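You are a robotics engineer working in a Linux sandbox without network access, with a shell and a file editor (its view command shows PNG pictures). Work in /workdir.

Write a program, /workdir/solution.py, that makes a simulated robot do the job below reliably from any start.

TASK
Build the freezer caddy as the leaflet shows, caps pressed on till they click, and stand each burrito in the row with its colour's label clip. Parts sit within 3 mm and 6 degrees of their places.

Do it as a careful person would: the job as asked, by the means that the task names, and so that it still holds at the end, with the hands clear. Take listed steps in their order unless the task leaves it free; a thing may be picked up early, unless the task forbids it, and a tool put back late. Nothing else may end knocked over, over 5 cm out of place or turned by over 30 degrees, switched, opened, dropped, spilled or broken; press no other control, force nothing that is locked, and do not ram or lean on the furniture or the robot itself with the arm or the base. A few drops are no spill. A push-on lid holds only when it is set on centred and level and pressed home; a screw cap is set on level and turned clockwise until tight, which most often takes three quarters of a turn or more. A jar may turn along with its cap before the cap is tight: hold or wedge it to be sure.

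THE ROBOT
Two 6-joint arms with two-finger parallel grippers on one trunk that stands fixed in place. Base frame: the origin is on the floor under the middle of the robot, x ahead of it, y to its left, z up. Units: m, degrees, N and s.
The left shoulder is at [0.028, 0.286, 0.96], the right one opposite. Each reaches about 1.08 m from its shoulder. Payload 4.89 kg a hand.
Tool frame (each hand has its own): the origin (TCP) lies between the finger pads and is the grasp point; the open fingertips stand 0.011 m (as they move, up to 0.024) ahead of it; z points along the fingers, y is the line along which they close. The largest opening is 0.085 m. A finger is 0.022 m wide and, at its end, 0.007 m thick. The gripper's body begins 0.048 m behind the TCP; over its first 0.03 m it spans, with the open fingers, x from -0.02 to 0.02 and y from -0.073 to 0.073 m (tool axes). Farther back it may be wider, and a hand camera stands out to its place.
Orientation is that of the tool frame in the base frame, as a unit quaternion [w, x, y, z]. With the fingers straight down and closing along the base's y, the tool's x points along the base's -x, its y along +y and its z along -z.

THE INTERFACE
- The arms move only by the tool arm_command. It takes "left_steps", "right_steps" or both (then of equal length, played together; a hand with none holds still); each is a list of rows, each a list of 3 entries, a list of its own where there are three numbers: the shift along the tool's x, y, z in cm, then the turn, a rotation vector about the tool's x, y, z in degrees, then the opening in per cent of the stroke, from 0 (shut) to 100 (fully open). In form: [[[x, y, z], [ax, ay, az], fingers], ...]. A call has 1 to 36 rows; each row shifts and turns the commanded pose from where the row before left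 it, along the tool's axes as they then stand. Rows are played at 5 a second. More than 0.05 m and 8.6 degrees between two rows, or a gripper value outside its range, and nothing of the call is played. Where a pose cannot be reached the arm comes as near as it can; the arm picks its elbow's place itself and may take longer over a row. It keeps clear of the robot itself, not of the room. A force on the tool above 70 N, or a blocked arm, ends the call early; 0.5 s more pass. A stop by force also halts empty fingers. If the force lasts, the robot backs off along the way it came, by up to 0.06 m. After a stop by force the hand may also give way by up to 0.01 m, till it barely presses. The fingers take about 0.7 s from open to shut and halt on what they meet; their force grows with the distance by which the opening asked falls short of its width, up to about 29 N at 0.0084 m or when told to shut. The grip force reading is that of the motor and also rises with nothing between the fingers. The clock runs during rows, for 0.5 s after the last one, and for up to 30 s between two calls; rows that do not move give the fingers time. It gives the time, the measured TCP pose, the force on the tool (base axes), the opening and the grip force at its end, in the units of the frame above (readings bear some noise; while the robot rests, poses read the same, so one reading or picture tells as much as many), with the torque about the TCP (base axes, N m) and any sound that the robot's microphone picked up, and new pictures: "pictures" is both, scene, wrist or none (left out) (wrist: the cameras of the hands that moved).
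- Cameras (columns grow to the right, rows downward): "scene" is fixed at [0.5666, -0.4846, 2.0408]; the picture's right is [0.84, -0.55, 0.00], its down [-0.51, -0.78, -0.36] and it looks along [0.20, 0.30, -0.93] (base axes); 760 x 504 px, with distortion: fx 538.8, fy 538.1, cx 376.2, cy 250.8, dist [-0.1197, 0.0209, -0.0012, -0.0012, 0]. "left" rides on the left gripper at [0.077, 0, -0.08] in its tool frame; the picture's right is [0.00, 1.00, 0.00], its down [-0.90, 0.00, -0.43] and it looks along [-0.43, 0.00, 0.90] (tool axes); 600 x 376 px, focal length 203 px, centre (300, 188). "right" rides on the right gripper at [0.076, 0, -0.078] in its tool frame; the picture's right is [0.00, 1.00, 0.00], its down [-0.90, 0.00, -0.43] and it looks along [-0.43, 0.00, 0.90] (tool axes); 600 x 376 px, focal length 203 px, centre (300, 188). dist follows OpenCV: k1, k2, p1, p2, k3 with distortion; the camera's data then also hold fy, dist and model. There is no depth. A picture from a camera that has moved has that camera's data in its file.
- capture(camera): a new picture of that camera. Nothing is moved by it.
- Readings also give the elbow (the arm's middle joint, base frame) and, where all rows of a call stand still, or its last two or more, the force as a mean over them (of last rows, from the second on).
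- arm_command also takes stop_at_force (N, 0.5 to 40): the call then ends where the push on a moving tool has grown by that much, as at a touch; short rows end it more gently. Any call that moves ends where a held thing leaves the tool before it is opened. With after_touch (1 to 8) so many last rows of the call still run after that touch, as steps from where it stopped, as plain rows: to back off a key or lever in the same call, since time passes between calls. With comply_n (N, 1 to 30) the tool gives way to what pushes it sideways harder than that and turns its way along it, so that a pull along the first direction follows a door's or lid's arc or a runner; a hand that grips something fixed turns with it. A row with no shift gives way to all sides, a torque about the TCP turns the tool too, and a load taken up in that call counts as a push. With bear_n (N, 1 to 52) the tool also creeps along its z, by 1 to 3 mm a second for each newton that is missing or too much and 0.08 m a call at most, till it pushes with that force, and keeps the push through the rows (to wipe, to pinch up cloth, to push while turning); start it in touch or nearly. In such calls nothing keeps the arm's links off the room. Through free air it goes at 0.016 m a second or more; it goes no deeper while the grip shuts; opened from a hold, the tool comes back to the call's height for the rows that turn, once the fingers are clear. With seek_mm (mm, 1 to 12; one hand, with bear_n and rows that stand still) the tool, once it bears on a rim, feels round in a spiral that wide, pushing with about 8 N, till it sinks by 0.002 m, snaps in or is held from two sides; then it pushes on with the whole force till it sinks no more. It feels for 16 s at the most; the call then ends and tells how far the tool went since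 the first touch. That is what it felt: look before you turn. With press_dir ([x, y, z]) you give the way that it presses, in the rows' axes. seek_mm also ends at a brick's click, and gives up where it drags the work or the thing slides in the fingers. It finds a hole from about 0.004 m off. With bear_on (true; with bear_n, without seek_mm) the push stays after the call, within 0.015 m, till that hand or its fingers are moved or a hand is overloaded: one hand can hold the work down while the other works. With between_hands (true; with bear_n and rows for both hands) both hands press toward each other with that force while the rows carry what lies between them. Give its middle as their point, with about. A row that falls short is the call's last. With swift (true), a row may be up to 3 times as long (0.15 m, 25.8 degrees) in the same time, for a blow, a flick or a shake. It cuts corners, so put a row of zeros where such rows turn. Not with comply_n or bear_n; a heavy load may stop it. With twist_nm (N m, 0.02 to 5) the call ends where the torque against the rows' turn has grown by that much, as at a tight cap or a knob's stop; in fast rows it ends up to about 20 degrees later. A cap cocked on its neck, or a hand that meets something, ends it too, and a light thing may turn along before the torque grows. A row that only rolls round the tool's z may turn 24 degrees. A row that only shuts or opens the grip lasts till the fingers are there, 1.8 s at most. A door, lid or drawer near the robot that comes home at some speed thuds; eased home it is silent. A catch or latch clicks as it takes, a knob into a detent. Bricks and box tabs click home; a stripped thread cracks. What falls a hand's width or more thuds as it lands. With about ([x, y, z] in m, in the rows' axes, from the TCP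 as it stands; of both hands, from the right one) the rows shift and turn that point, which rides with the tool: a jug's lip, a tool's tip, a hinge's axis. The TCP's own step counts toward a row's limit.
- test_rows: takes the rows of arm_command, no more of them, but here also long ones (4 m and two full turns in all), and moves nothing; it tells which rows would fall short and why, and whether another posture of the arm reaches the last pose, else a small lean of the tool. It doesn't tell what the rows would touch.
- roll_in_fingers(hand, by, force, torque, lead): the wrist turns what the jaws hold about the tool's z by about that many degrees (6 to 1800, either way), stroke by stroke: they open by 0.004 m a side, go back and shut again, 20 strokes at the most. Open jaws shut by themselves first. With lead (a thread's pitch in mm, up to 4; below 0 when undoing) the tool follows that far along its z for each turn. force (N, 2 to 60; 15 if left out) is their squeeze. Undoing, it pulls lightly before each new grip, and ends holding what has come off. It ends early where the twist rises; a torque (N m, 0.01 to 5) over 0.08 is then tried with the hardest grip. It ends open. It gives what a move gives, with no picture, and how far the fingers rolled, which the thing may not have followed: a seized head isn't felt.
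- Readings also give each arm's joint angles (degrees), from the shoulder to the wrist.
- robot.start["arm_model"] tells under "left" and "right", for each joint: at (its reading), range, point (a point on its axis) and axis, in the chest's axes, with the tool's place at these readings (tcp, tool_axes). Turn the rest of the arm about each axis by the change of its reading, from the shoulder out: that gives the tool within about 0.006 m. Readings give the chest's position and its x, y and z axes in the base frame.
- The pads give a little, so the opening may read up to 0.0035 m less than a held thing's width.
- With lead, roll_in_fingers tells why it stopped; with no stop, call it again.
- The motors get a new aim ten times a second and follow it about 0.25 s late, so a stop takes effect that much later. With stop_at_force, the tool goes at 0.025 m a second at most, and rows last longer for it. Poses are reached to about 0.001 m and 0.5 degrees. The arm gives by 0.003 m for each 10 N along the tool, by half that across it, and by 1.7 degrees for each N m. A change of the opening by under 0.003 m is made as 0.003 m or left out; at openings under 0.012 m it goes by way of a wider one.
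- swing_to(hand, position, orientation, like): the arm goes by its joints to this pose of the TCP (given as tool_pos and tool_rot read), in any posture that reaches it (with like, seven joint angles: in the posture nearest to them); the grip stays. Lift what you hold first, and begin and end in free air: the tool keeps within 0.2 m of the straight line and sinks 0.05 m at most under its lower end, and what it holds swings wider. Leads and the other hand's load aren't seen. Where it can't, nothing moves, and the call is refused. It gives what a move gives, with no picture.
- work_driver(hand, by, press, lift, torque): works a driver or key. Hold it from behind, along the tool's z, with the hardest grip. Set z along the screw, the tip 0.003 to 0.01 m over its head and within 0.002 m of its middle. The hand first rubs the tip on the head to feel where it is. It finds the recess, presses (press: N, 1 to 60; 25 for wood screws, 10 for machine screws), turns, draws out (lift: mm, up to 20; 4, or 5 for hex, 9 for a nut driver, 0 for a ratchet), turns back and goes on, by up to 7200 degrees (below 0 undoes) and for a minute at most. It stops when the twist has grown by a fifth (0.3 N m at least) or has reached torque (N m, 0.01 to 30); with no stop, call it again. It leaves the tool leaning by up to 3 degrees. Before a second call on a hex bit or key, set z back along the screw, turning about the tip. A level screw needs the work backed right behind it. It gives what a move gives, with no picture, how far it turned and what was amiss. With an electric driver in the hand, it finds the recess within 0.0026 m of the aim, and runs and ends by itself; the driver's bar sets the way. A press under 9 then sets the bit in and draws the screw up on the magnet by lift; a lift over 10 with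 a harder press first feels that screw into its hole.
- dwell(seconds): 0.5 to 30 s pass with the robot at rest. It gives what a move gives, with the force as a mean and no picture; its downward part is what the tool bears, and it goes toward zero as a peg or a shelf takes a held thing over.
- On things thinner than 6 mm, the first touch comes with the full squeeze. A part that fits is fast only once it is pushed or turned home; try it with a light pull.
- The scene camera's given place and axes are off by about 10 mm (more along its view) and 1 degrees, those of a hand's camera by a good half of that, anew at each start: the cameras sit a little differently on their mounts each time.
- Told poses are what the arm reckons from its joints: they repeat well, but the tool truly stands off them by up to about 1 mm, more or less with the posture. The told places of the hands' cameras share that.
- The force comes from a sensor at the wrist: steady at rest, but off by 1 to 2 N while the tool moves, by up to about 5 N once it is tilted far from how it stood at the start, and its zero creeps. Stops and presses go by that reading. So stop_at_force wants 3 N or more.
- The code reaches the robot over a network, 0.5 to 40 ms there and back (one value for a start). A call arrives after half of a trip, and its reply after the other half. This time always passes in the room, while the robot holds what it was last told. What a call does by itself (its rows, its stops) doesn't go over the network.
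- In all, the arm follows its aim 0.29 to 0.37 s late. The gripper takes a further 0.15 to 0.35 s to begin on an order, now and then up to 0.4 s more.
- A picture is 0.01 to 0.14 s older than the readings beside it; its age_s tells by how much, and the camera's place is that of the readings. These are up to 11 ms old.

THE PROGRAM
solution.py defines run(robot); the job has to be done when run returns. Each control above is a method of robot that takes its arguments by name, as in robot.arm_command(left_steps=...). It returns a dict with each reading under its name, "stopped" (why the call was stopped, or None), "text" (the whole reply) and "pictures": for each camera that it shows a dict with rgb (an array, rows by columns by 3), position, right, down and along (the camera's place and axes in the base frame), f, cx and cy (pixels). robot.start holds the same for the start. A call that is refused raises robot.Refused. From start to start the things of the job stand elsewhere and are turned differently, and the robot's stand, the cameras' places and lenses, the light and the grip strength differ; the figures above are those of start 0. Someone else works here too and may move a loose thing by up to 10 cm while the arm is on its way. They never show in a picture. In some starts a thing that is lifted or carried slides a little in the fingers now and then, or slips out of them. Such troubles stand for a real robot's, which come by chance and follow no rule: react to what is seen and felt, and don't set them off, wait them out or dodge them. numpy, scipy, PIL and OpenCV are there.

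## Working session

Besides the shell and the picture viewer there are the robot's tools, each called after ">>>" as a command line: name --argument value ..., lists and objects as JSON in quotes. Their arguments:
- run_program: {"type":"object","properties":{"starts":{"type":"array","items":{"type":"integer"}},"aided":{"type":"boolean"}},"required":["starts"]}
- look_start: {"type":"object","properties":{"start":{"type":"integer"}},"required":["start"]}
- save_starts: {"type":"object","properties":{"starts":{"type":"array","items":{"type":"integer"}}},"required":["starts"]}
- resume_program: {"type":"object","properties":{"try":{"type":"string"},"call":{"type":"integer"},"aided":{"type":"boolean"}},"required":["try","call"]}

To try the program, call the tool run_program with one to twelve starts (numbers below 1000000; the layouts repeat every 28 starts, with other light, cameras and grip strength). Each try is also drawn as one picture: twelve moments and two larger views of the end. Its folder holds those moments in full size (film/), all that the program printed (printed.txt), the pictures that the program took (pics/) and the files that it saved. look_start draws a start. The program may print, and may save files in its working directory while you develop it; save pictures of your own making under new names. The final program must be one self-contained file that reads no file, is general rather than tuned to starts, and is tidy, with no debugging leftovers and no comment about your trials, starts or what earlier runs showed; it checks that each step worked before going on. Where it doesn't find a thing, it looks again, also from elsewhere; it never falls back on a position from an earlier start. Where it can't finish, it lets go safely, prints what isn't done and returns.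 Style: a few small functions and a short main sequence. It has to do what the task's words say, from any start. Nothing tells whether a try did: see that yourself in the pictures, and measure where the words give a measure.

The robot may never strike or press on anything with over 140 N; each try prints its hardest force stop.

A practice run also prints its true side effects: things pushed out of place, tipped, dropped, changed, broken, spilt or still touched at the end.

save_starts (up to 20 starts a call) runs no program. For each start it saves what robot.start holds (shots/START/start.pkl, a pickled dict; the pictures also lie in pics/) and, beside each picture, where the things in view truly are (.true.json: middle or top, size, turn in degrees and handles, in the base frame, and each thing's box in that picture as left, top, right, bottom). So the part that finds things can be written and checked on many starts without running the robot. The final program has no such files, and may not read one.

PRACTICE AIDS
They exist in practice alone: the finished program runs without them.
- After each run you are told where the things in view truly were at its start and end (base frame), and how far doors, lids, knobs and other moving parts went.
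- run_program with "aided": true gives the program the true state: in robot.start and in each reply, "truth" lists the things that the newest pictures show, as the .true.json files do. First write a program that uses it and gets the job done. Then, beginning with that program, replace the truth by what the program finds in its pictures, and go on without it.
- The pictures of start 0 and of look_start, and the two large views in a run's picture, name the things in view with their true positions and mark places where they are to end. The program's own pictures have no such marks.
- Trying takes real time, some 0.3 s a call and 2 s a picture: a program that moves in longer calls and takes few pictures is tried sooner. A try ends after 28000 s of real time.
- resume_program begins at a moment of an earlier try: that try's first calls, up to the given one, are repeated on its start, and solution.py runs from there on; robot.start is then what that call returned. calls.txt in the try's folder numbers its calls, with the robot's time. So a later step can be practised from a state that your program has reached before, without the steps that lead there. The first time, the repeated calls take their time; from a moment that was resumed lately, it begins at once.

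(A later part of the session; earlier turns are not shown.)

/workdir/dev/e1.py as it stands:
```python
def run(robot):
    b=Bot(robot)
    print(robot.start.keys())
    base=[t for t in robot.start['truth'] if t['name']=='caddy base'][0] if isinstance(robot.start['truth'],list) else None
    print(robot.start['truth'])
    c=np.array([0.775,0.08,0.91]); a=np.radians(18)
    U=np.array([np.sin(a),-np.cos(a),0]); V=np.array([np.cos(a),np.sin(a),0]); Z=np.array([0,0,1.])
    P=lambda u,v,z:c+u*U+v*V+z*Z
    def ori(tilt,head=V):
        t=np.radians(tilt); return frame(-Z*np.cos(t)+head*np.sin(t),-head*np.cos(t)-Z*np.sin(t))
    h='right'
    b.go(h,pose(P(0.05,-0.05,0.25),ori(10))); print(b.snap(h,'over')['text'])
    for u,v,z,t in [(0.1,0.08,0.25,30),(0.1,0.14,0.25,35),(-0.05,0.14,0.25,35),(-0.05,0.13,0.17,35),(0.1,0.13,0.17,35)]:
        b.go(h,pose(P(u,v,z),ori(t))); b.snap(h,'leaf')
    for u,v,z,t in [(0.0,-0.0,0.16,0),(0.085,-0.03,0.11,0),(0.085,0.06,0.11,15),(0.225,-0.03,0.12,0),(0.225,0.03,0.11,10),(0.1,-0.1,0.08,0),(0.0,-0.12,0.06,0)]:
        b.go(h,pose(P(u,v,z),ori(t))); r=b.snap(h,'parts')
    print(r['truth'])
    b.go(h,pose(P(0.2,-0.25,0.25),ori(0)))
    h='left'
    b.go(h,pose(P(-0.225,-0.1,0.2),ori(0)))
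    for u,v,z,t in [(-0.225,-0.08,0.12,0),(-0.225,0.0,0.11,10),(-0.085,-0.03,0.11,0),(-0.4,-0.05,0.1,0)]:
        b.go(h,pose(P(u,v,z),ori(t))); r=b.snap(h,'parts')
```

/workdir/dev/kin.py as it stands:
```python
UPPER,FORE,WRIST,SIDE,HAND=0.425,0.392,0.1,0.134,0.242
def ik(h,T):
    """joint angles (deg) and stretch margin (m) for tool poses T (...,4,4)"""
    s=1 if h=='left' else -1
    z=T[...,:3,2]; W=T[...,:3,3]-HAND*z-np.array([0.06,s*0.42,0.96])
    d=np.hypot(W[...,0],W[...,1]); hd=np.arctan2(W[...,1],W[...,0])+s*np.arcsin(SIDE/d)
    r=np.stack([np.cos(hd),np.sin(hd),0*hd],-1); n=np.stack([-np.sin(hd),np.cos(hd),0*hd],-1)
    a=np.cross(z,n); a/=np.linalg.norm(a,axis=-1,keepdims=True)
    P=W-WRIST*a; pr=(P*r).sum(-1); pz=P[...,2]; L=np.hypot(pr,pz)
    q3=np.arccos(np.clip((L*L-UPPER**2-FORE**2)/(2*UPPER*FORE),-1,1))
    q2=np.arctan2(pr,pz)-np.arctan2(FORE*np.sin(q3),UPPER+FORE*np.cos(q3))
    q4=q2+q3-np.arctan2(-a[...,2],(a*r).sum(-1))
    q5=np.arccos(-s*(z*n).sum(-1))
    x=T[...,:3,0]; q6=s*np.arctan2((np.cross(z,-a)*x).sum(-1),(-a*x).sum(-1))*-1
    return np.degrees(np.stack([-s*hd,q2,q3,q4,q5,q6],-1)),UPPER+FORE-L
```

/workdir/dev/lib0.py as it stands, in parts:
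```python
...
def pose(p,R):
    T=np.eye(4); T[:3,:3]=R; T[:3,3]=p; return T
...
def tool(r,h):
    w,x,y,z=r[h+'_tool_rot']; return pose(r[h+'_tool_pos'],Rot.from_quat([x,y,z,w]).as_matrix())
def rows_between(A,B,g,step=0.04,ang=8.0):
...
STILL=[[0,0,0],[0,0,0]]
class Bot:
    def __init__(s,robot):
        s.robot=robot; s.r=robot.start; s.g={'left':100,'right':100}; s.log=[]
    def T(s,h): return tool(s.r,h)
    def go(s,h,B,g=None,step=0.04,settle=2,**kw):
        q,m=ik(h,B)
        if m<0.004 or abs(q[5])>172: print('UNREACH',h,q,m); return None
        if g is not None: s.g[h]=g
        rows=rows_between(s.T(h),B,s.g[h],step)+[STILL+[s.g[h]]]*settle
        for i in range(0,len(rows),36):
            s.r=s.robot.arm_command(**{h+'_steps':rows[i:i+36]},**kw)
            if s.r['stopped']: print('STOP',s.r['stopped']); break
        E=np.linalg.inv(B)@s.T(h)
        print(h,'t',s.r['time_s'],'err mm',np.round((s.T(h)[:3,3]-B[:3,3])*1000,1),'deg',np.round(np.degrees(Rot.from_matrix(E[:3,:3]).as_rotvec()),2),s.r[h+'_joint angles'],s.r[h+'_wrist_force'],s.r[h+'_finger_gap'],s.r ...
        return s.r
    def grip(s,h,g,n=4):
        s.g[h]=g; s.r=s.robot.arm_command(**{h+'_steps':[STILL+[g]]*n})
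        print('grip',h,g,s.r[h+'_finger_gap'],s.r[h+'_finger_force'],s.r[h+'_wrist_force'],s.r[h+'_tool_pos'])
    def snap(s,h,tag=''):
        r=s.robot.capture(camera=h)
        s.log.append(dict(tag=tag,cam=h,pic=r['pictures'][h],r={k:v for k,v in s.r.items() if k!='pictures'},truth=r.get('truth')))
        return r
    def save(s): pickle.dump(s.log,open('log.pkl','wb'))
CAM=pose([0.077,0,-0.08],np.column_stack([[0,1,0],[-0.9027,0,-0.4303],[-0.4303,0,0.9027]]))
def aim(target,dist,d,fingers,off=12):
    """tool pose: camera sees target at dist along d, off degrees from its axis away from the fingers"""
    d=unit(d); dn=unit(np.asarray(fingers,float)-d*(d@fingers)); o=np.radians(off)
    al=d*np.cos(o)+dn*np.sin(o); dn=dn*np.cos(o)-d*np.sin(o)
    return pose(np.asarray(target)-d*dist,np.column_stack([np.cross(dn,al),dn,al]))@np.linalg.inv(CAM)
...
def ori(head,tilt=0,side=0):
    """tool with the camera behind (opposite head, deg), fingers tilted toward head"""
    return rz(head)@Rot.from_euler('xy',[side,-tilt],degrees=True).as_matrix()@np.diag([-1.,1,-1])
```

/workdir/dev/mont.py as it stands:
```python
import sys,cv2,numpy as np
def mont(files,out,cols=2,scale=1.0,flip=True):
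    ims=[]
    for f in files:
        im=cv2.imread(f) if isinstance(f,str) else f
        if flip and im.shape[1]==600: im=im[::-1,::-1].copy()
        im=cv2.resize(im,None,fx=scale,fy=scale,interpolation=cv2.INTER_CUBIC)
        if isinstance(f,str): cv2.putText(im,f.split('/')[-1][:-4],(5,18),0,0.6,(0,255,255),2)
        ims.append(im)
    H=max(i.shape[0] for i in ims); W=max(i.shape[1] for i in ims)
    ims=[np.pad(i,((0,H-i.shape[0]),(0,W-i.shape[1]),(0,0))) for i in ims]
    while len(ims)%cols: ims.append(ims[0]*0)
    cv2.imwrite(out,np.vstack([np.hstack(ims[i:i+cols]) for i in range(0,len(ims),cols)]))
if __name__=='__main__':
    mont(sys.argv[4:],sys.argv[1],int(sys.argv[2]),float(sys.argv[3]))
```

View /workdir/v/b.png

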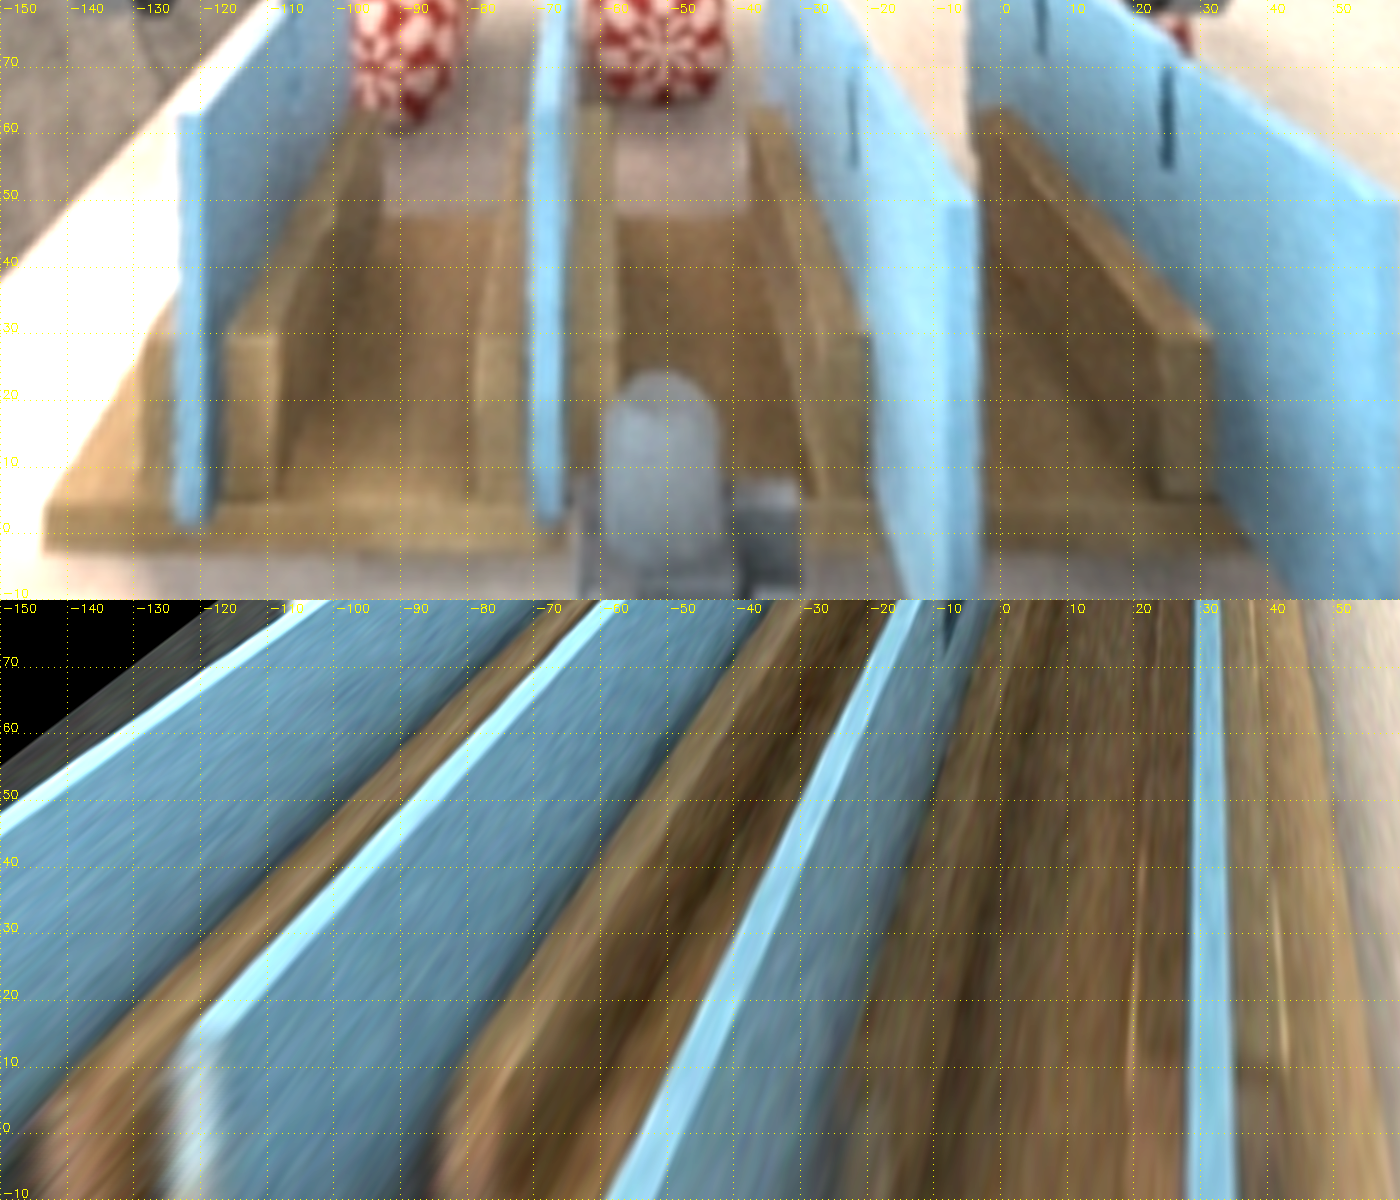

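```bash
cd /workdir/dev; python3 - <<'E'
s=open('lib0.py').read()
i=s.index('class Bot'); j=s.index('CAM=pose')
s=s[:i]+'''class Bot:
    def __init__(s,robot):
        s.robot=robot; s.r=robot.start; s.g={h:min(100,s.r[h+'_finger_gap']/0.00085) if s.r[h+'_finger_force']<5 else 0 for h in ('left','right')}; s.log=[]; s.cmd={h:s.T(h) for h in s.g}
    def T(s,h): return tool(s.r,h)
    def go(s,h,B,g=None,step=0.04,settle=1,tag='',**kw):
        q,m=ik(h,B)
        if m<0.004 or abs(q[5])>172: print('UNREACH',h,q,m); s.save(); raise SystemError('unreach')
        if g is not None: s.g[h]=g
        rows=rows_between(s.cmd[h],B,s.g[h],step)+[STILL+[s.g[h]]]*settle
        s.cmd[h]=B
        for i in range(0,len(rows),36):
            s.r=s.robot.arm_command(**{h+'_steps':rows[i:i+36]},**kw)
            if s.r['stopped']: print('STOP',s.r['stopped']); s.cmd[h]=s.T(h); break
        E=np.linalg.inv(B)@s.T(h)
        ex={k:v for k,v in s.r.items() if not k.startswith(('left','right','chest')) and k not in('text','pictures','truth','time_s','stopped')}
        print(tag,h,s.r['time_s'],'e',np.round((s.T(h)[:3,3]-B[:3,3])*1000,1),np.round(np.degrees(Rot.from_matrix(E[:3,:3]).as_rotvec()),2),'q3',s.r[h+'_joint angles'][3],'F',s.r[h+'_wrist_force'],s.r[h+'_wrist_torque'],s.r[h+'_finger_gap'],s.r[h+'_finger_force'],ex or '')
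        return s.r
    def grip(s,h,g,n=1):
        s.g[h]=g; s.r=s.robot.arm_command(**{h+'_steps':[STILL+[g]]*n})
        print('grip',h,g,s.r['time_s'],s.r[h+'_finger_gap'],s.r[h+'_finger_force'],s.r[h+'_wrist_force'],s.r[h+'_tool_pos'])
    def snap(s,h,tag=''):
        r=s.robot.capture(camera=h)
        s.log.append(dict(tag=tag,cam=h,pic=r['pictures'][h],r={k:v for k,v in s.r.items() if k!='pictures'},truth=r.get('truth')))
        return r
    def save(s): pickle.dump(s.log,open('log.pkl','wb'))
'''+s[j:]
open('lib0.py','w').write(s)
E
cat > e3.py <<'E'
def run(robot):
    b=Bot(robot)
    a=np.radians(17.75); HD=17.75
    U=np.array([np.sin(a),-np.cos(a),0]); V=np.array([np.cos(a),np.sin(a),0])
    C={'right':np.array([0.7761,0.0808,0.9105]),'left':np.array([0.7751,0.0803,0.9103])}
    P=lambda h,u,v,z:C[h]+(u*U+v*V+z*Z)/1000
    other=lambda h:'left' if h=='right' else 'right'
    park=lambda h:b.go(h,pose([0.5,0.3 if h=='left' else -0.3,1.2],ori(0)),tag='park')
    def lookout(h,tag,target=(0,0,70)):
        sg=1 if h=='left' else -1
        T=aim(P(h,*target),0.27,V*0.75+U*sg*0.66-Z*0.35,Z,8)
        b.go(h,T,tag='lookout'); b.snap(h,tag)
    def move(h,src,dst,hd0,hd1,tilt,g0,tag,free,look=True,up=75,g1=None):
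        R0=ori(HD+hd0,tilt); R1=ori(HD+hd1,tilt)
        p=P(h,*src); q=P(h,*dst)
        b.go(h,pose([*p[:2],1.06],R0),g=g0,tag=tag); b.go(h,pose(p+Z*0.04,R0),tag='pre'); b.snap(h,tag+' pre')
        b.go(h,pose(p,R0),step=0.02,tag='down'); b.grip(h,0); b.snap(h,tag+' grasp')
        b.go(h,pose([*p[:2],1.06],R0),step=0.02,tag='lift')
        b.go(h,pose([*q[:2],1.06],R1),tag='carry')
        b.go(h,pose(q+Z*free/1000,R1),step=0.02,tag='hover'); b.snap(h,tag+' hover')
        if look: lookout(other(h),tag+' seen')
        if tag.startswith(('cap','clip')):
            for d in np.arange(free-2,-6,-2):
                r=b.go(h,pose(q+Z*d/1000,R1),step=0.002,settle=2,tag=f'  d={d}')
                if r[h+'_wrist_force'][2]>28: break
        else:
            r=b.go(h,pose(q-Z*0.004,R1),step=0.005,settle=0,tag='insert',stop_at_force=8)
        print(r['text'] if tag in('side1','cap1') else '')
        b.snap(h,tag+' in')
        if look: b.snap(other(h),tag+' in seen')
        b.grip(h,g1 or g0); T=b.cmd[h].copy(); T[2,3]=1.06; b.go(h,T,step=0.02,tag='out')
        if look: park(other(h))
    move('left',(-225,30,60),(0,56,62),-90,-90,0,25,'side1',68)
    move('left',(-225,-20,60),(0,-56,62),-90,-90,0,25,'side2',68,False)
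    move('left',(-225,-70,60),(84,0,62),-90,0,20,25,'end1',68)
    move('left',(-225,-120,60),(-84,0,62),-90,0,0,25,'end2',68,False)
    park('left')
    move('right',(225,-70,60),(-28,0,62),90,0,20,25,'short1',65)
    move('right',(225,-20,60),(28,0,62),90,0,20,25,'short2',65,False)
    move('right',(225,30,60),(0,0,62),90,90,20,25,'long',65)
    park('right')
    move('left',(-89.3,-147.8,25),(-86,58,25+70),0,0,0,45,'cap1',16)
    move('left',(-22.3,-172.3,25),(-86,-58,25+70),0,0,0,45,'cap2',16,False)
    park('left')
    move('right',(100,-148,40),(0,-56,40+40),18+90-90+90-90,90,0,25,'clip1',36) if 0 else None
    for h in ('left','right'):
        lookout(h,'end'); park(h)
    b.snap('scene'); b.save()
E
cat lib0.py kin.py e3.py > ../solution.py
```

```text
(no output)
```

>>> run_program --starts '[3]' --aided true

```text
start 3: the program crashed; ended at 134 s after 97 calls; force stops 0; side effects: none; picture: runs/006_start3/film.png
truly, at the start (base frame, m): caddy base middle [0.775, 0.08, 0.951], turned -72.0 degrees; side panel middle [0.687, 0.288, 0.948], turned -72.0 degrees; end panel middle [0.592, 0.258, 0.948], turned -72.0 degrees; short divider middle [0.777, -0.155, 0.948], turned -72.0 degrees; side panel middle [0.735, 0.304, 0.948], turned -72.0 degrees; end panel middle [0.64, 0.273, 0.948], turned -72.0 degrees; short divider middle [0.825, -0.14, 0.948], turned -72.0 degrees; long divider middle [0.872, -0.125, 0.948], turned -72.0 degrees; label clip middle [0.665, -0.061, 0.927], turned -144.0 degrees; frozen burrito middle [0.543, 0.403, 0.931], turned 18.0 degrees; frozen burrito middle [0.611, 0.442, 0.931], turned 19.0 degrees; frozen burrito middle [0.746, 0.484, 0.931], turned 3.0 degrees; label clip middle [0.979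, -0.184, 0.927], turned -133.0 degrees; frozen burrito middle [0.781, -0.346, 0.931], turned 11.0 degrees; frozen burrito middle [0.852, -0.31, 0.931], turned -161.0 degrees; frozen burrito middle [1.044, -0.239, 0.931], turned -179.0 degrees
truly, at the end (base frame, m): caddy base middle [0.776, 0.081, 0.951], turned -72.0 degrees; side panel middle [0.722, 0.063, 0.952], turned -72.0 degrees; end panel middle [0.75, 0.161, 0.952], turned 18.0 degrees; short divider middle [0.769, 0.108, 0.973], turned -162.0 degrees; side panel middle [0.83, 0.098, 0.952], turned -72.0 degrees; end panel middle [0.802, 0.002, 0.952], turned 18.0 degrees; short divider middle [0.784, 0.053, 0.952], turned -162.0 degrees; long divider middle [0.871, -0.125, 0.948], turned -72.0 degrees; label clip middle [0.665, -0.061, 0.927], turned -144.0 degrees; frozen burrito middle [0.543, 0.403, 0.931], turned 18.0 degrees; frozen burrito middle [0.611, 0.442, 0.931], turned 19.0 degrees; frozen burrito middle [0.746, 0.484, 0.931], turned 3.0 degrees; label clip middle [0.979, -0.184, 0.927], turned -133.0 degrees; frozen burrito middle [0.781, -0.346, 0.931], turned 11.0 degrees; frozen burrito middle [0.852, -0.31, 0.931], turned -161.0 degrees; frozen burrito middle [1.044, -0.239, 0.931], turned -179.0 degrees
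 left 113.5 e [-0.5  0.2  0. ] [ 0.   -0.11 -0.11] q3 88.2 F [-0.3, 0.1, -0.3] [-0.01, -0.07, -0.01] 0.0208 0.1 
short2 right 116.7 e [-0.9 -0.9 -0.3] [-0.19  0.03 -0.06] q3 34.1 F [0.0, 0.0, 0.6] [-0.05, -0.01, -0.01] 0.0208 0.0 
pre right 118.0 e [-0.8 -0.6 -0.4] [-0.19  0.03 -0.06] q3 42.6 F [0.2, -0.3, 1.0] [-0.02, -0.02, -0.01] 0.0208 0.1 
down right 119.5 e [-0.7 -0.7 -0.5] [-0.19  0.03 -0.06] q3 47.8 F [-0.5, -0.2, 0.5] [0.0, -0.09, -0.04] 0.0208 0.0 
grip right 0 120.7 0.0041 26.8 [-0.7, 0.0, 0.5] [0.8249, -0.1403, 0.9701]
lift right 122.6 e [-0.7 -0.7 -1.1] [-0.19  0.03 -0.06] q3 34.2 F [-0.2, 0.0, 0.1] [-0.02, -0.08, -0.03] 0.0041 26.5 
carry right 125.9 e [-1.  -0.2 -0.8] [0.03 0.43 0.01] q3 49.5 F [0.8, -1.3, 1.4] [0.14, 0.14, 0.1] 0.0041 26.2 
hover right 127.1 e [-0.7 -0.4 -0.2] [ 0.01  0.43 -0.11] q3 52.3 F [0.8, -1.2, 1.1] [0.15, 0.13, 0.11] 0.0041 26.4 
STOP stopped in row 14 (right hand): the force on the tool changed by as much as was asked; the commanded pose now lies on the row's line, as far along as the tool got
insert right 130.8 e [ 0.3 -0.7  5.5] [ 0.09 -0.03 -0.02] q3 58.9 F [4.3, 0.3, 2.4] [0.15, 0.12, 0.09] 0.0041 26.5 {'stopped in row 14 (right hand)': "the force on the tool changed by as much as was asked; the commanded pose now lies on the row's line, as far along as the tool got"}

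grip right 25 132.5 0.0208 0.0 [0.6, -1.2, 1.1] [0.785, 0.0534, 0.9739]
out right 134.4 e [-1.2  0.3  0.3] [-0.02  0.11  0.  ] q3 49.9 F [0.9, -0.7, 0.7] [0.06, 0.12, 0.04] 0.0208 0.0 
UNREACH right [   5.59799701   66.09640689    0.           61.71508474   70.46659707
 -102.90652354] -0.00986551444717354
Traceback (most recent call last):
  File "solution.py", line 112, in run
    move('right',(225,30,60),(0,0,62),90,90,20,25,'long',65)
    ~~~~^^^^^^^^^^^^^^^^^^^^^^^^^^^^^^^^^^^^^^^^^^^^^^^^^^^^
  File "solution.py", line 88, in move
    b.go(h,pose([*p[:2],1.06],R0),g=g0,tag=tag); b.go(h,pose(p+Z*0.04,R0),tag='pre'); b.snap(h,tag+' pre')
    ~~~~^^^^^^^^^^^^^^^^^^^^^^^^^^^^^^^^^^^^^^^
  File "solution.py", line 28, in go
    if m<0.004 or abs(q[5])>172: print('UNREACH',h,q,m); s.save(); raise SystemError('unreach')
                                                                   ^^^^^^^^^^^^^^^^^^^^^^^^^^^^
SystemError: unreach
```

```bash
cd /workdir/runs/006*; grep -v "^park\|^pre\|^down\|^lookout\|^lift\|^out" printed.txt | cut -c1-220; ls pics | grep png | tr '\n' ' '
```

```text
side1 left 2.9 e [ 0.1  0.5 -0.6] [ 0.03 -0.16 -0.07] q3 71.0 F [-0.7, -0.6, 0.3] [0.09, -0.15, 0.01] 0.0208 0.0 
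grip left 0 6.9 0.0041 25.2 [-0.1, -0.5, 0.4] [0.735, 0.3038, 0.9698]
carry left 10.8 e [-0.5 -0.6 -0.2] [ 0.02 -0.16 -0.23] q3 24.4 F [1.3, 0.3, -0.5] [-0.06, 0.15, 0.03] 0.0041 25.8 
hover left 11.9 e [-0.  -0.2 -0.2] [-0.14 -0.19 -0.23] q3 29.3 F [0.4, 0.0, 0.7] [0.0, 0.03, 0.03] 0.0041 25.8 
STOP stopped in row 15 (left hand): the force on the tool changed by as much as was asked; the commanded pose now lies on the row's line, as far along as the tool got
insert left 18.7 e [-0.4  0.1  5.4] [ 0.02 -0.16 -0.23] q3 40.9 F [0.3, -0.7, 0.7] [0.09, -0.01, 0.04] 0.0041 26.1 {'stopped in row 15 (left hand)': "the force on the tool changed by as much as was asked; the commanded p
time_s: 18.7
left_tool_pos: [0.828, 0.0975, 0.9737]
left_tool_rot: [0.001, 0.588, 0.809, -0.001]
left_wrist_force: [0.3, -0.7, 0.7]
left_wrist_torque: [0.09, -0.01, 0.04]
left_finger_gap: 0.0041
left_finger_force: 26.1
left_joint angles: [13.5, 50.9, 0.0, 40.9, 91.9, 89.9, -58.5]
left_elbow: [0.3791, 0.3358, 1.228]
right_tool_pos: [0.7015, -0.0436, 1.0834]
right_tool_rot: [0.388, -0.442, 0.778, 0.22]
right_wrist_force: [-0.3, -1.1, 2.8]
right_wrist_torque: [-0.17, 0.1, 0.13]
right_finger_gap: 0.0853
right_finger_force: 0.1
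right_joint angles: [7.9, 20.4, 0.0, 99.1, 159.3, 51.5, -36.9]
right_elbow: [0.2061, -0.393, 1.3581]
left joints allow a turn about the tool's z of: [110.0, -230.0]
chest position: [-0.0001, 0.0001, 0.9601]
chest axes: [[1.0, 0.0, 0.0], [0.0, 1.0, 0.0], [0.0, 0.0, 1.0]]
stopped in row 15 (left hand): the force on the tool changed by as much as was asked; the commanded pose now lies on the row's line, as far along as the tool got
grip left 25 20.0 0.0208 0.0 [0.2, -0.6, 0.3] [0.828, 0.0975, 0.9737]
side2 left 26.8 e [0.9 0.7 0.3] [0.14 0.19 0.25] q3 79.2 F [0.1, 0.2, -0.2] [-0.03, 0.0, 0.03] 0.0208 0.0 
grip left 0 31.2 0.0041 26.2 [-0.7, -0.1, 1.1] [0.6882, 0.2893, 0.9709]
carry left 35.1 e [-0.6  0.6 -0.2] [0.14 0.19 0.34] q3 54.7 F [0.0, 0.6, -0.6] [-0.06, 0.0, 0.02] 0.0041 26.3 
hover left 36.2 e [-0.4  0.6 -0.3] [0.14 0.19 0.34] q3 57.4 F [0.0, -0.2, -0.5] [0.02, -0.03, 0.03] 0.0041 26.2 
STOP stopped in row 15 (left hand): the force on the tool changed by as much as was asked; the commanded pose now lies on the row's line, as far along as the tool got
insert left 40.0 e [-0.3  0.4  6.7] [0.14 0.19 0.25] q3 64.8 F [0.0, -0.1, 1.0] [0.03, -0.01, 0.03] 0.0041 25.9 {'stopped in row 15 (left hand)': "the force on the tool changed by as much as was asked; the commanded pose

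grip left 25 41.3 0.0208 0.0 [0.1, 0.3, 0.1] [0.7215, 0.0636, 0.975]
end1 left 45.2 e [0.1 0.6 0.3] [-0.35  0.   -0.03] q3 96.4 F [0.2, 0.4, 0.0] [-0.03, 0.0, 0.01] 0.0208 0.3 
grip left 0 49.2 0.0041 26.1 [-0.3, 0.0, 0.7] [0.6399, 0.2746, 0.9704]
carry left 54.3 e [-0.2  1.1 -0.6] [-0.02 -0.29 -0.25] q3 46.4 F [0.1, -0.1, 1.3] [-0.03, 0.1, -0.02] 0.0041 26.5 
hover left 55.4 e [-0.4  1.1  0.5] [-0.02 -0.29 -0.25] q3 49.0 F [0.3, -0.6, 1.4] [0.05, 0.11, 0.02] 0.0041 26.1 
STOP stopped in row 15 (left hand): the force on the tool changed by as much as was asked; the commanded pose now lies on the row's line, as far along as the tool got
insert left 62.2 e [-0.1  0.3  6.2] [-0.04 -0.18 -0.25] q3 55.9 F [-1.9, -2.4, 2.7] [0.04, 0.21, 0.07] 0.0041 26.8 {'stopped in row 15 (left hand)': "the force on the tool changed by as much as was asked; the commanded p

grip left 25 63.5 0.0208 0.0 [0.5, -1.1, 1.9] [0.8013, 0.002, 0.9745]
end2 left 71.5 e [1.5 1.7 0.7] [0.   0.   0.25] q3 93.9 F [0.3, -0.3, -0.3] [0.05, 0.03, 0.02] 0.0208 0.1 
grip left 0 75.7 0.0041 26.4 [0.1, -0.1, 0.8] [0.5942, 0.2595, 0.9707]
carry left 80.8 e [0.8 0.8 0. ] [-0.23 -0.04  0.26] q3 58.5 F [-0.8, 0.4, -0.2] [-0.07, -0.12, 0.03] 0.0041 26.9 
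hover left 81.8 e [1.3 1.1 0.1] [-0.23 -0.04  0.37] q3 61.0 F [0.1, -0.2, 0.3] [0.01, 0.03, 0.02] 0.0041 26.6 
STOP stopped in row 4 (left hand): the force on the tool changed by as much as was asked; the commanded pose now lies on the row's line, as far along as the tool got
insert left 83.2 e [ 0.5  0.9 65.1] [-0.23 -0.04  0.37] q3 62.0 F [0.1, 0.3, -0.6] [-0.05, -0.01, 0.04] 0.0041 26.9 {'stopped in row 4 (left hand)': "the force on the tool changed by as much as was asked; the commanded p

grip left 25 84.8 0.0208 0.3 [-0.3, 0.5, 0.2] [0.751, 0.1613, 1.0333]
short1 right 92.2 e [-1.2 -0.5 -1.7] [-0.63  0.61 -0.14] q3 51.1 F [0.2, -0.3, 0.5] [0.01, -0.01, -0.01] 0.0213 0.2 
grip right 0 96.4 0.0041 26.9 [-0.6, 0.0, 0.6] [0.7767, -0.1561, 0.969]
carry right 101.5 e [-3.4 -1.  -4. ] [ 0.37  0.14 -0.3 ] q3 44.8 F [0.3, -0.9, 1.0] [0.12, 0.06, 0.09] 0.0041 26.6 
hover right 102.8 e [-3.2 -0.9 -3.7] [ 0.35  0.14 -0.41] q3 47.7 F [0.4, -0.5, 1.4] [0.07, 0.11, 0.06] 0.0041 26.9 
STOP stopped in row 11 (right hand): the force on the tool changed by as much as was asked; the commanded pose now lies on the row's line, as far along as the tool got
insert right 108.1 e [-2.  -1.1 25.5] [ 0.37  0.03 -0.42] q3 52.2 F [1.3, -1.3, 2.8] [0.2, 0.04, 0.09] 0.0041 27.1 {'stopped in row 11 (right hand)': "the force on the tool changed by as much as was asked; the commanded 

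grip right 25 109.4 0.0208 0.1 [1.0, -1.2, 1.4] [0.7647, 0.1061, 0.9942]
short2 right 116.7 e [-0.9 -0.9 -0.3] [-0.19  0.03 -0.06] q3 34.1 F [0.0, 0.0, 0.6] [-0.05, -0.01, -0.01] 0.0208 0.0 
grip right 0 120.7 0.0041 26.8 [-0.7, 0.0, 0.5] [0.8249, -0.1403, 0.9701]
carry right 125.9 e [-1.  -0.2 -0.8] [0.03 0.43 0.01] q3 49.5 F [0.8, -1.3, 1.4] [0.14, 0.14, 0.1] 0.0041 26.2 
hover right 127.1 e [-0.7 -0.4 -0.2] [ 0.01  0.43 -0.11] q3 52.3 F [0.8, -1.2, 1.1] [0.15, 0.13, 0.11] 0.0041 26.4 
STOP stopped in row 14 (right hand): the force on the tool changed by as much as was asked; the commanded pose now lies on the row's line, as far along as the tool got
insert right 130.8 e [ 0.3 -0.7  5.5] [ 0.09 -0.03 -0.02] q3 58.9 F [4.3, 0.3, 2.4] [0.15, 0.12, 0.09] 0.0041 26.5 {'stopped in row 14 (right hand)': "the force on the tool changed by as much as was asked; the commanded 

grip right 25 132.5 0.0208 0.0 [0.6, -1.2, 1.1] [0.785, 0.0534, 0.9739]
UNREACH right [   5.59799701   66.09640689    0.           61.71508474   70.46659707
 -102.90652354] -0.00986551444717354
Traceback (most recent call last):
  File "solution.py", line 112, in run
    move('right',(225,30,60),(0,0,62),90,90,20,25,'long',65)
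    ~~~~^^^^^^^^^^^^^^^^^^^^^^^^^^^^^^^^^^^^^^^^^^^^^^^^^^^^
  File "solution.py", line 88, in move
    b.go(h,pose([*p[:2],1.06],R0),g=g0,tag=tag); b.go(h,pose(p+Z*0.04,R0),tag='pre'); b.snap(h,tag+' pre')
    ~~~~^^^^^^^^^^^^^^^^^^^^^^^^^^^^^^^^^^^^^^^
  File "solution.py", line 28, in go
    if m<0.004 or abs(q[5])>172: print('UNREACH',h,q,m); s.save(); raise SystemError('unreach')
                                                                   ^^^^^^^^^^^^^^^^^^^^^^^^^^^^
SystemError: unreach
000_left.png 000_right.png 000_scene.png 003_left.png 007_left.png 012_left.png 014_right.png 017_left.png 018_right.png 025_left.png 029_left.png 033_left.png 036_left.png 043_left.png 046_left.png 051_left.png 053_right.png 056_left.png 057_right.png 064_left.png 068_left.png 073_left.png 075_left.png 083_right.png 086_right.png 091_right.png 094_left.png 096_right.png 097_left.png 105_right.png 108_right.png 113_right.png 115_right.png 
```

```bash
cd /workdir; P=runs/006_start3/pics; python3 dev/mont.py v/a.png 2 1.4 $P/012_left.png $P/014_right.png $P/051_left.png $P/053_right.png $P/091_right.png $P/094_left.png
```

```text
(no output)
```

View /workdir/v/a.png

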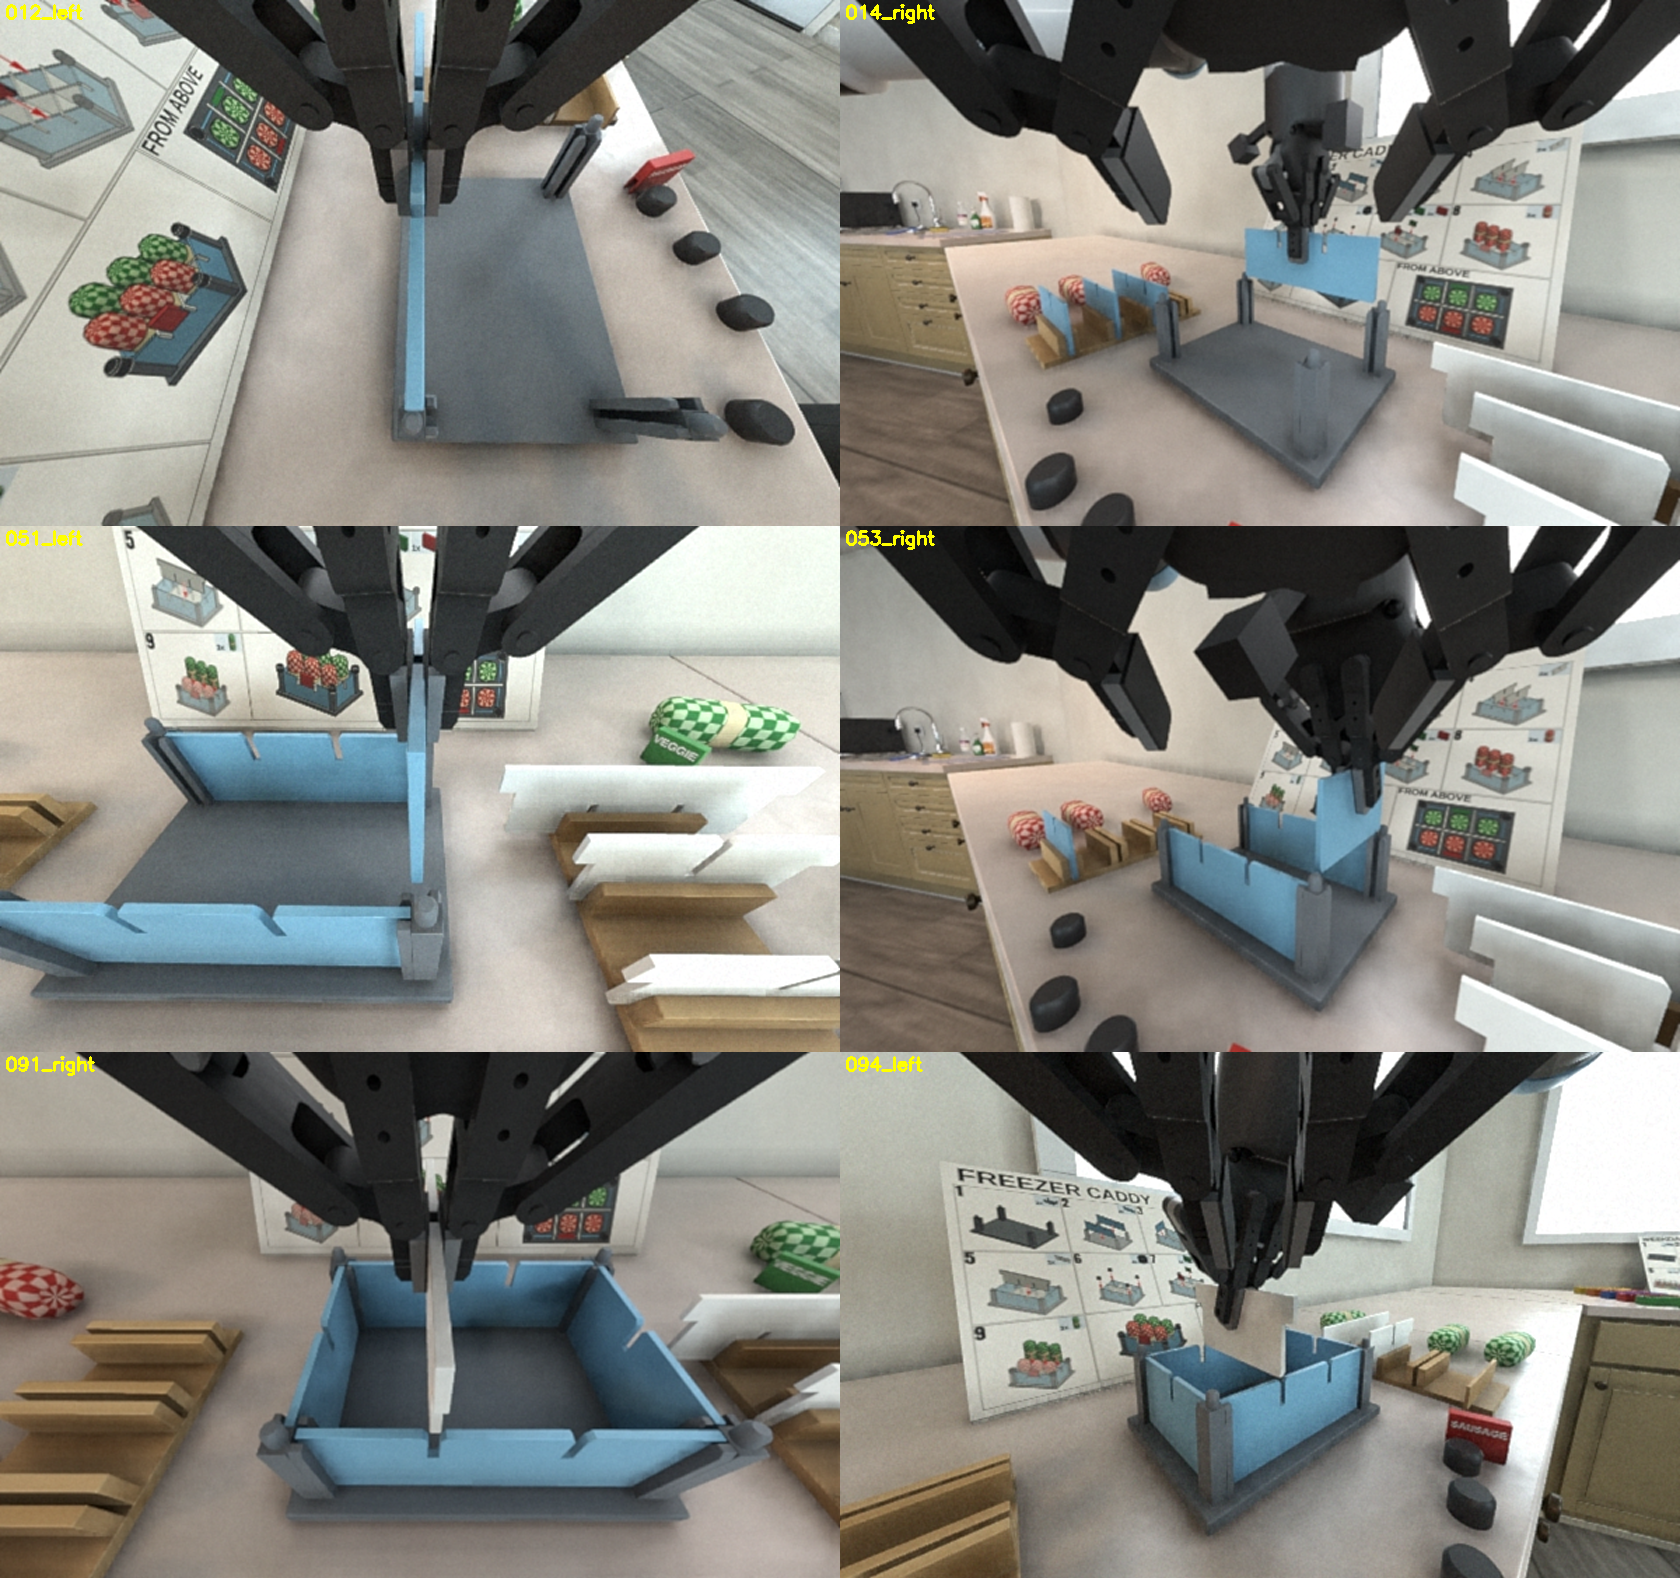

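```bash
cd /workdir/dev; python3 - <<'E'
s=open('lib0.py').read()
s=s.replace("def go(s,h,B,g=None,step=0.04,settle=1,tag='',**kw):","def go(s,h,B,g=None,step=0.04,settle=1,tag='',sync=True,**kw):\n        if sync: s.cmd[h]=s.T(h)")
s=s.replace("""ex={k:v for k,v in s.r.items() if not k.startswith(('left','right','chest'))""","""ex={k:v for k,v in s.r.items() if not k.startswith(('left','right','chest','stopped'))""").replace("print('STOP',s.r['stopped'])","print('STOP',s.r['stopped'][:60])")
open('lib0.py','w').write(s)
s=open('e3.py').read()
s=s.replace("b.go(h,pose(q+Z*free/1000,R1),step=0.02,tag='hover');","b.go(h,pose(q+Z*free/1000,R1),step=0.02,tag='hover'); b.go(h,pose(q+Z*free/1000,R1),tag='fix'); b.go(h,pose(q+Z*free/1000,R1),tag='fix');")
s=s.replace("settle=2,tag=f'  d={d}')","settle=2,tag=f'  d={d}',sync=False)")
s=s.replace("62)","64)").replace("'side1',68","'side1',65").replace("68","65")
s=s.replace("move('right',(225,30,60),(0,0,64),90,90,20","move('right',(225,30,60),(0,0,64),-90,-90,-30")
s=s.replace("(-89.3,-147.8,25),(-86,58,25+70),0,0,0,45,'cap1',16","(-89.3,-147.8,26),(-86,58,26+72),0,0,0,45,'cap1',16").replace("(-22.3,-172.3,25),(-86,-58,25+70)","(-22.3,-172.3,26),(-86,-58,26+72)")
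i=s.index("    move('right',(100"); j=s.index("    for h in ('left','right'):")
s=s[:i]+"""    h='right'
    p=np.array([0.6655,-0.0605,0.91+0.046]); R0=ori(36); R1=ori(HD+90); q=P(h,0,-56,46+45)
    b.go(h,pose([*p[:2],1.06],R0),g=22); b.go(h,pose(p+Z*0.04,R0)); b.snap(h,'clip pre')
    b.go(h,pose(p,R0),step=0.02,tag='down'); b.grip(h,0); b.snap(h,'clip grasp')
    b.go(h,pose([*p[:2],1.06],R0),step=0.02,tag='lift')
    spot=np.array([0.70,0.0,1.14])
    for hd in (55,145,100):
        b.go(h,pose(spot,ori(hd)))
        T=aim(spot-Z*0.035,0.14,[0.82,-0.574,0.15],[0.574,0.82,0],3)
        T=aim(spot-Z*0.035,0.17,[0.82,-0.574,0.0],Z,8)
        b.go('left',T,g=100); b.snap('left','clip shown')
        T[:3,3]-=T[:3,2]*0.08; b.go('left',T)
    park('left')
    b.go(h,pose([*q[:2],1.06],R1)); b.go(h,pose(q+Z*0.034,R1),step=0.02); b.go(h,pose(q+Z*0.034,R1),tag='fix'); b.snap(h,'clip hover')
    for d in np.arange(32,-20,-2):
        r=b.go(h,pose(q+Z*d/1000,R1),step=0.002,settle=2,tag=f'  d={d}',sync=False)
        if r[h+'_wrist_force'][2]>28: break
    b.grip(h,25); b.go(h,pose([*q[:2],1.06],R1)); park(h)
"""+s[j:]
open('e3.py','w').write(s)
E
cat lib0.py kin.py e3.py > ../solution.py
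```

```text
(no output)
```

>>> run_program --starts '[3]' --aided true

```text
start 3: the program crashed; ended at 151 s after 109 calls; force stops 0; side effects: none; picture: runs/007_start3/film.png
truly, at the start (base frame, m): caddy base middle [0.775, 0.08, 0.951], turned -72.0 degrees; side panel middle [0.687, 0.288, 0.948], turned -72.0 degrees; end panel middle [0.592, 0.258, 0.948], turned -72.0 degrees; short divider middle [0.777, -0.155, 0.948], turned -72.0 degrees; side panel middle [0.735, 0.304, 0.948], turned -72.0 degrees; end panel middle [0.64, 0.273, 0.948], turned -72.0 degrees; short divider middle [0.825, -0.14, 0.948], turned -72.0 degrees; long divider middle [0.872, -0.125, 0.948], turned -72.0 degrees; label clip middle [0.665, -0.061, 0.927], turned -144.0 degrees; frozen burrito middle [0.543, 0.403, 0.931], turned 18.0 degrees; frozen burrito middle [0.611, 0.442, 0.931], turned 19.0 degrees; frozen burrito middle [0.746, 0.484, 0.931], turned 3.0 degrees; label clip middle [0.979, -0.184, 0.927], turned -133.0 degrees; frozen burrito middle [0.781, -0.346, 0.931], turned 11.0 degrees; frozen burrito middle [0.852, -0.31, 0.931], turned -161.0 degrees; frozen burrito middle [1.044, -0.239, 0.931], turned -179.0 degrees
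truly, at the end (base frame, m): caddy base middle [0.775, 0.08, 0.951], turned -72.0 degrees; side panel middle [0.722, 0.063, 0.952], turned -72.0 degrees; end panel middle [0.75, 0.161, 0.952], turned 18.0 degrees; short divider middle [0.766, 0.108, 0.952], turned -162.0 degrees; side panel middle [0.828, 0.098, 0.952], turned -72.0 degrees; end panel middle [0.801, 0.001, 0.952], turned 18.0 degrees; short divider middle [0.783, 0.054, 0.952], turned -162.0 degrees; long divider middle [0.872, -0.125, 0.948], turned -72.0 degrees; label clip middle [0.665, -0.061, 0.927], turned -144.0 degrees; frozen burrito middle [0.543, 0.403, 0.931], turned 18.0 degrees; frozen burrito middle [0.611, 0.442, 0.931], turned 19.0 degrees; frozen burrito middle [0.746, 0.484, 0.931], turned 3.0 degrees; label clip middle [0.979, -0.184, 0.927], turned -133.0 degrees; frozen burrito middle [0.781, -0.346, 0.931], turned 11.0 degrees; frozen burrito middle [0.852, -0.31, 0.931], turned -161.0 degrees; frozen burrito middle [1.044, -0.239, 0.931], turned -179.0 degrees
3 43.6 F [-0.1, -0.9, 1.0] [0.12, 0.02, 0.07] 0.0208 0.1 
park left 128.6 e [-1.1  0.1 -0.3] [ 0.11 -0.11  0.34] q3 88.4 F [0.5, -0.3, -0.4] [0.05, 0.07, 0.03] 0.0208 0.1 
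short2 right 131.9 e [-0.  -0.   0.2] [ 0.47  0.12 -0.01] q3 35.0 F [-0.3, 0.3, 1.0] [-0.08, -0.08, -0.01] 0.0208 0.0 
pre right 133.1 e [ 0.5 -0.  -0.1] [-0.32 -0.    0.13] q3 42.0 F [0.0, -0.1, 0.6] [-0.03, -0.03, -0.01] 0.0208 0.0 
down right 134.4 e [-0.6 -0.3  0.1] [0.24 0.   0.03] q3 48.4 F [-0.7, -0.1, 0.9] [-0.04, -0.14, -0.06] 0.0208 0.0 
grip right 0 135.7 0.0041 25.8 [-0.1, -0.2, 1.0] [0.825, -0.1399, 0.9706]
lift right 137.6 e [-0.  -0.  -0.5] [-0.1   0.11  0.09] q3 33.8 F [-0.6, -0.1, 0.5] [-0.03, -0.11, -0.05] 0.0041 27.0 
carry right 140.8 e [0.3 0.1 1.1] [-0.35 -0.21 -0.06] q3 49.8 F [0.8, -1.3, 0.8] [0.17, 0.13, 0.11] 0.0041 26.2 
hover right 142.1 e [-0.3 -0.1 -0.2] [ 0.23  0.34 -0.28] q3 52.0 F [0.8, -1.2, 1.3] [0.15, 0.15, 0.1] 0.0041 26.3 
fix right 143.1 e [ 0.5  0.1 -0.2] [-0.35 -0.21 -0.06] q3 52.5 F [0.0, -0.8, 1.2] [0.1, 0.04, 0.08] 0.0041 26.5 
fix right 144.2 e [-0.4  0.5  0.5] [0.23 0.22 0.31] q3 52.0 F [0.6, -1.0, 0.6] [0.13, 0.13, 0.07] 0.0041 26.4 
STOP stopped in row 14 (right hand): the force on the tool change
insert right 147.9 e [-0.1 -0.1  4.1] [-0.01 -0.29 -0.14] q3 59.2 F [0.6, -1.0, 2.1] [0.12, 0.13, 0.09] 0.0041 27.0 

grip right 25 149.2 0.0208 0.1 [0.4, -0.9, 1.3] [0.7845, 0.054, 0.9745]
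out right 151.1 e [-0.3  0.1 -0.5] [0. 0. 0.] q3 50.2 F [0.4, -0.8, 0.0] [0.11, 0.02, 0.07] 0.0208 0.0 
UNREACH right [ 3.11185066 66.9026899   0.         58.60156443 61.06804578 73.21678845] -0.008951371043509737
Traceback (most recent call last):
  File "solution.py", line 113, in run
    move('right',(225,30,60),(0,0,64),-90,-90,-30,25,'long',65)
    ~~~~^^^^^^^^^^^^^^^^^^^^^^^^^^^^^^^^^^^^^^^^^^^^^^^^^^^^^^^
  File "solution.py", line 89, in move
    b.go(h,pose([*p[:2],1.06],R0),g=g0,tag=tag); b.go(h,pose(p+Z*0.04,R0),tag='pre'); b.snap(h,tag+' pre')
    ~~~~^^^^^^^^^^^^^^^^^^^^^^^^^^^^^^^^^^^^^^^
  File "solution.py", line 29, in go
    if m<0.004 or abs(q[5])>172: print('UNREACH',h,q,m); s.save(); raise SystemError('unreach')
                                                                   ^^^^^^^^^^^^^^^^^^^^^^^^^^^^
SystemError: unreach
```

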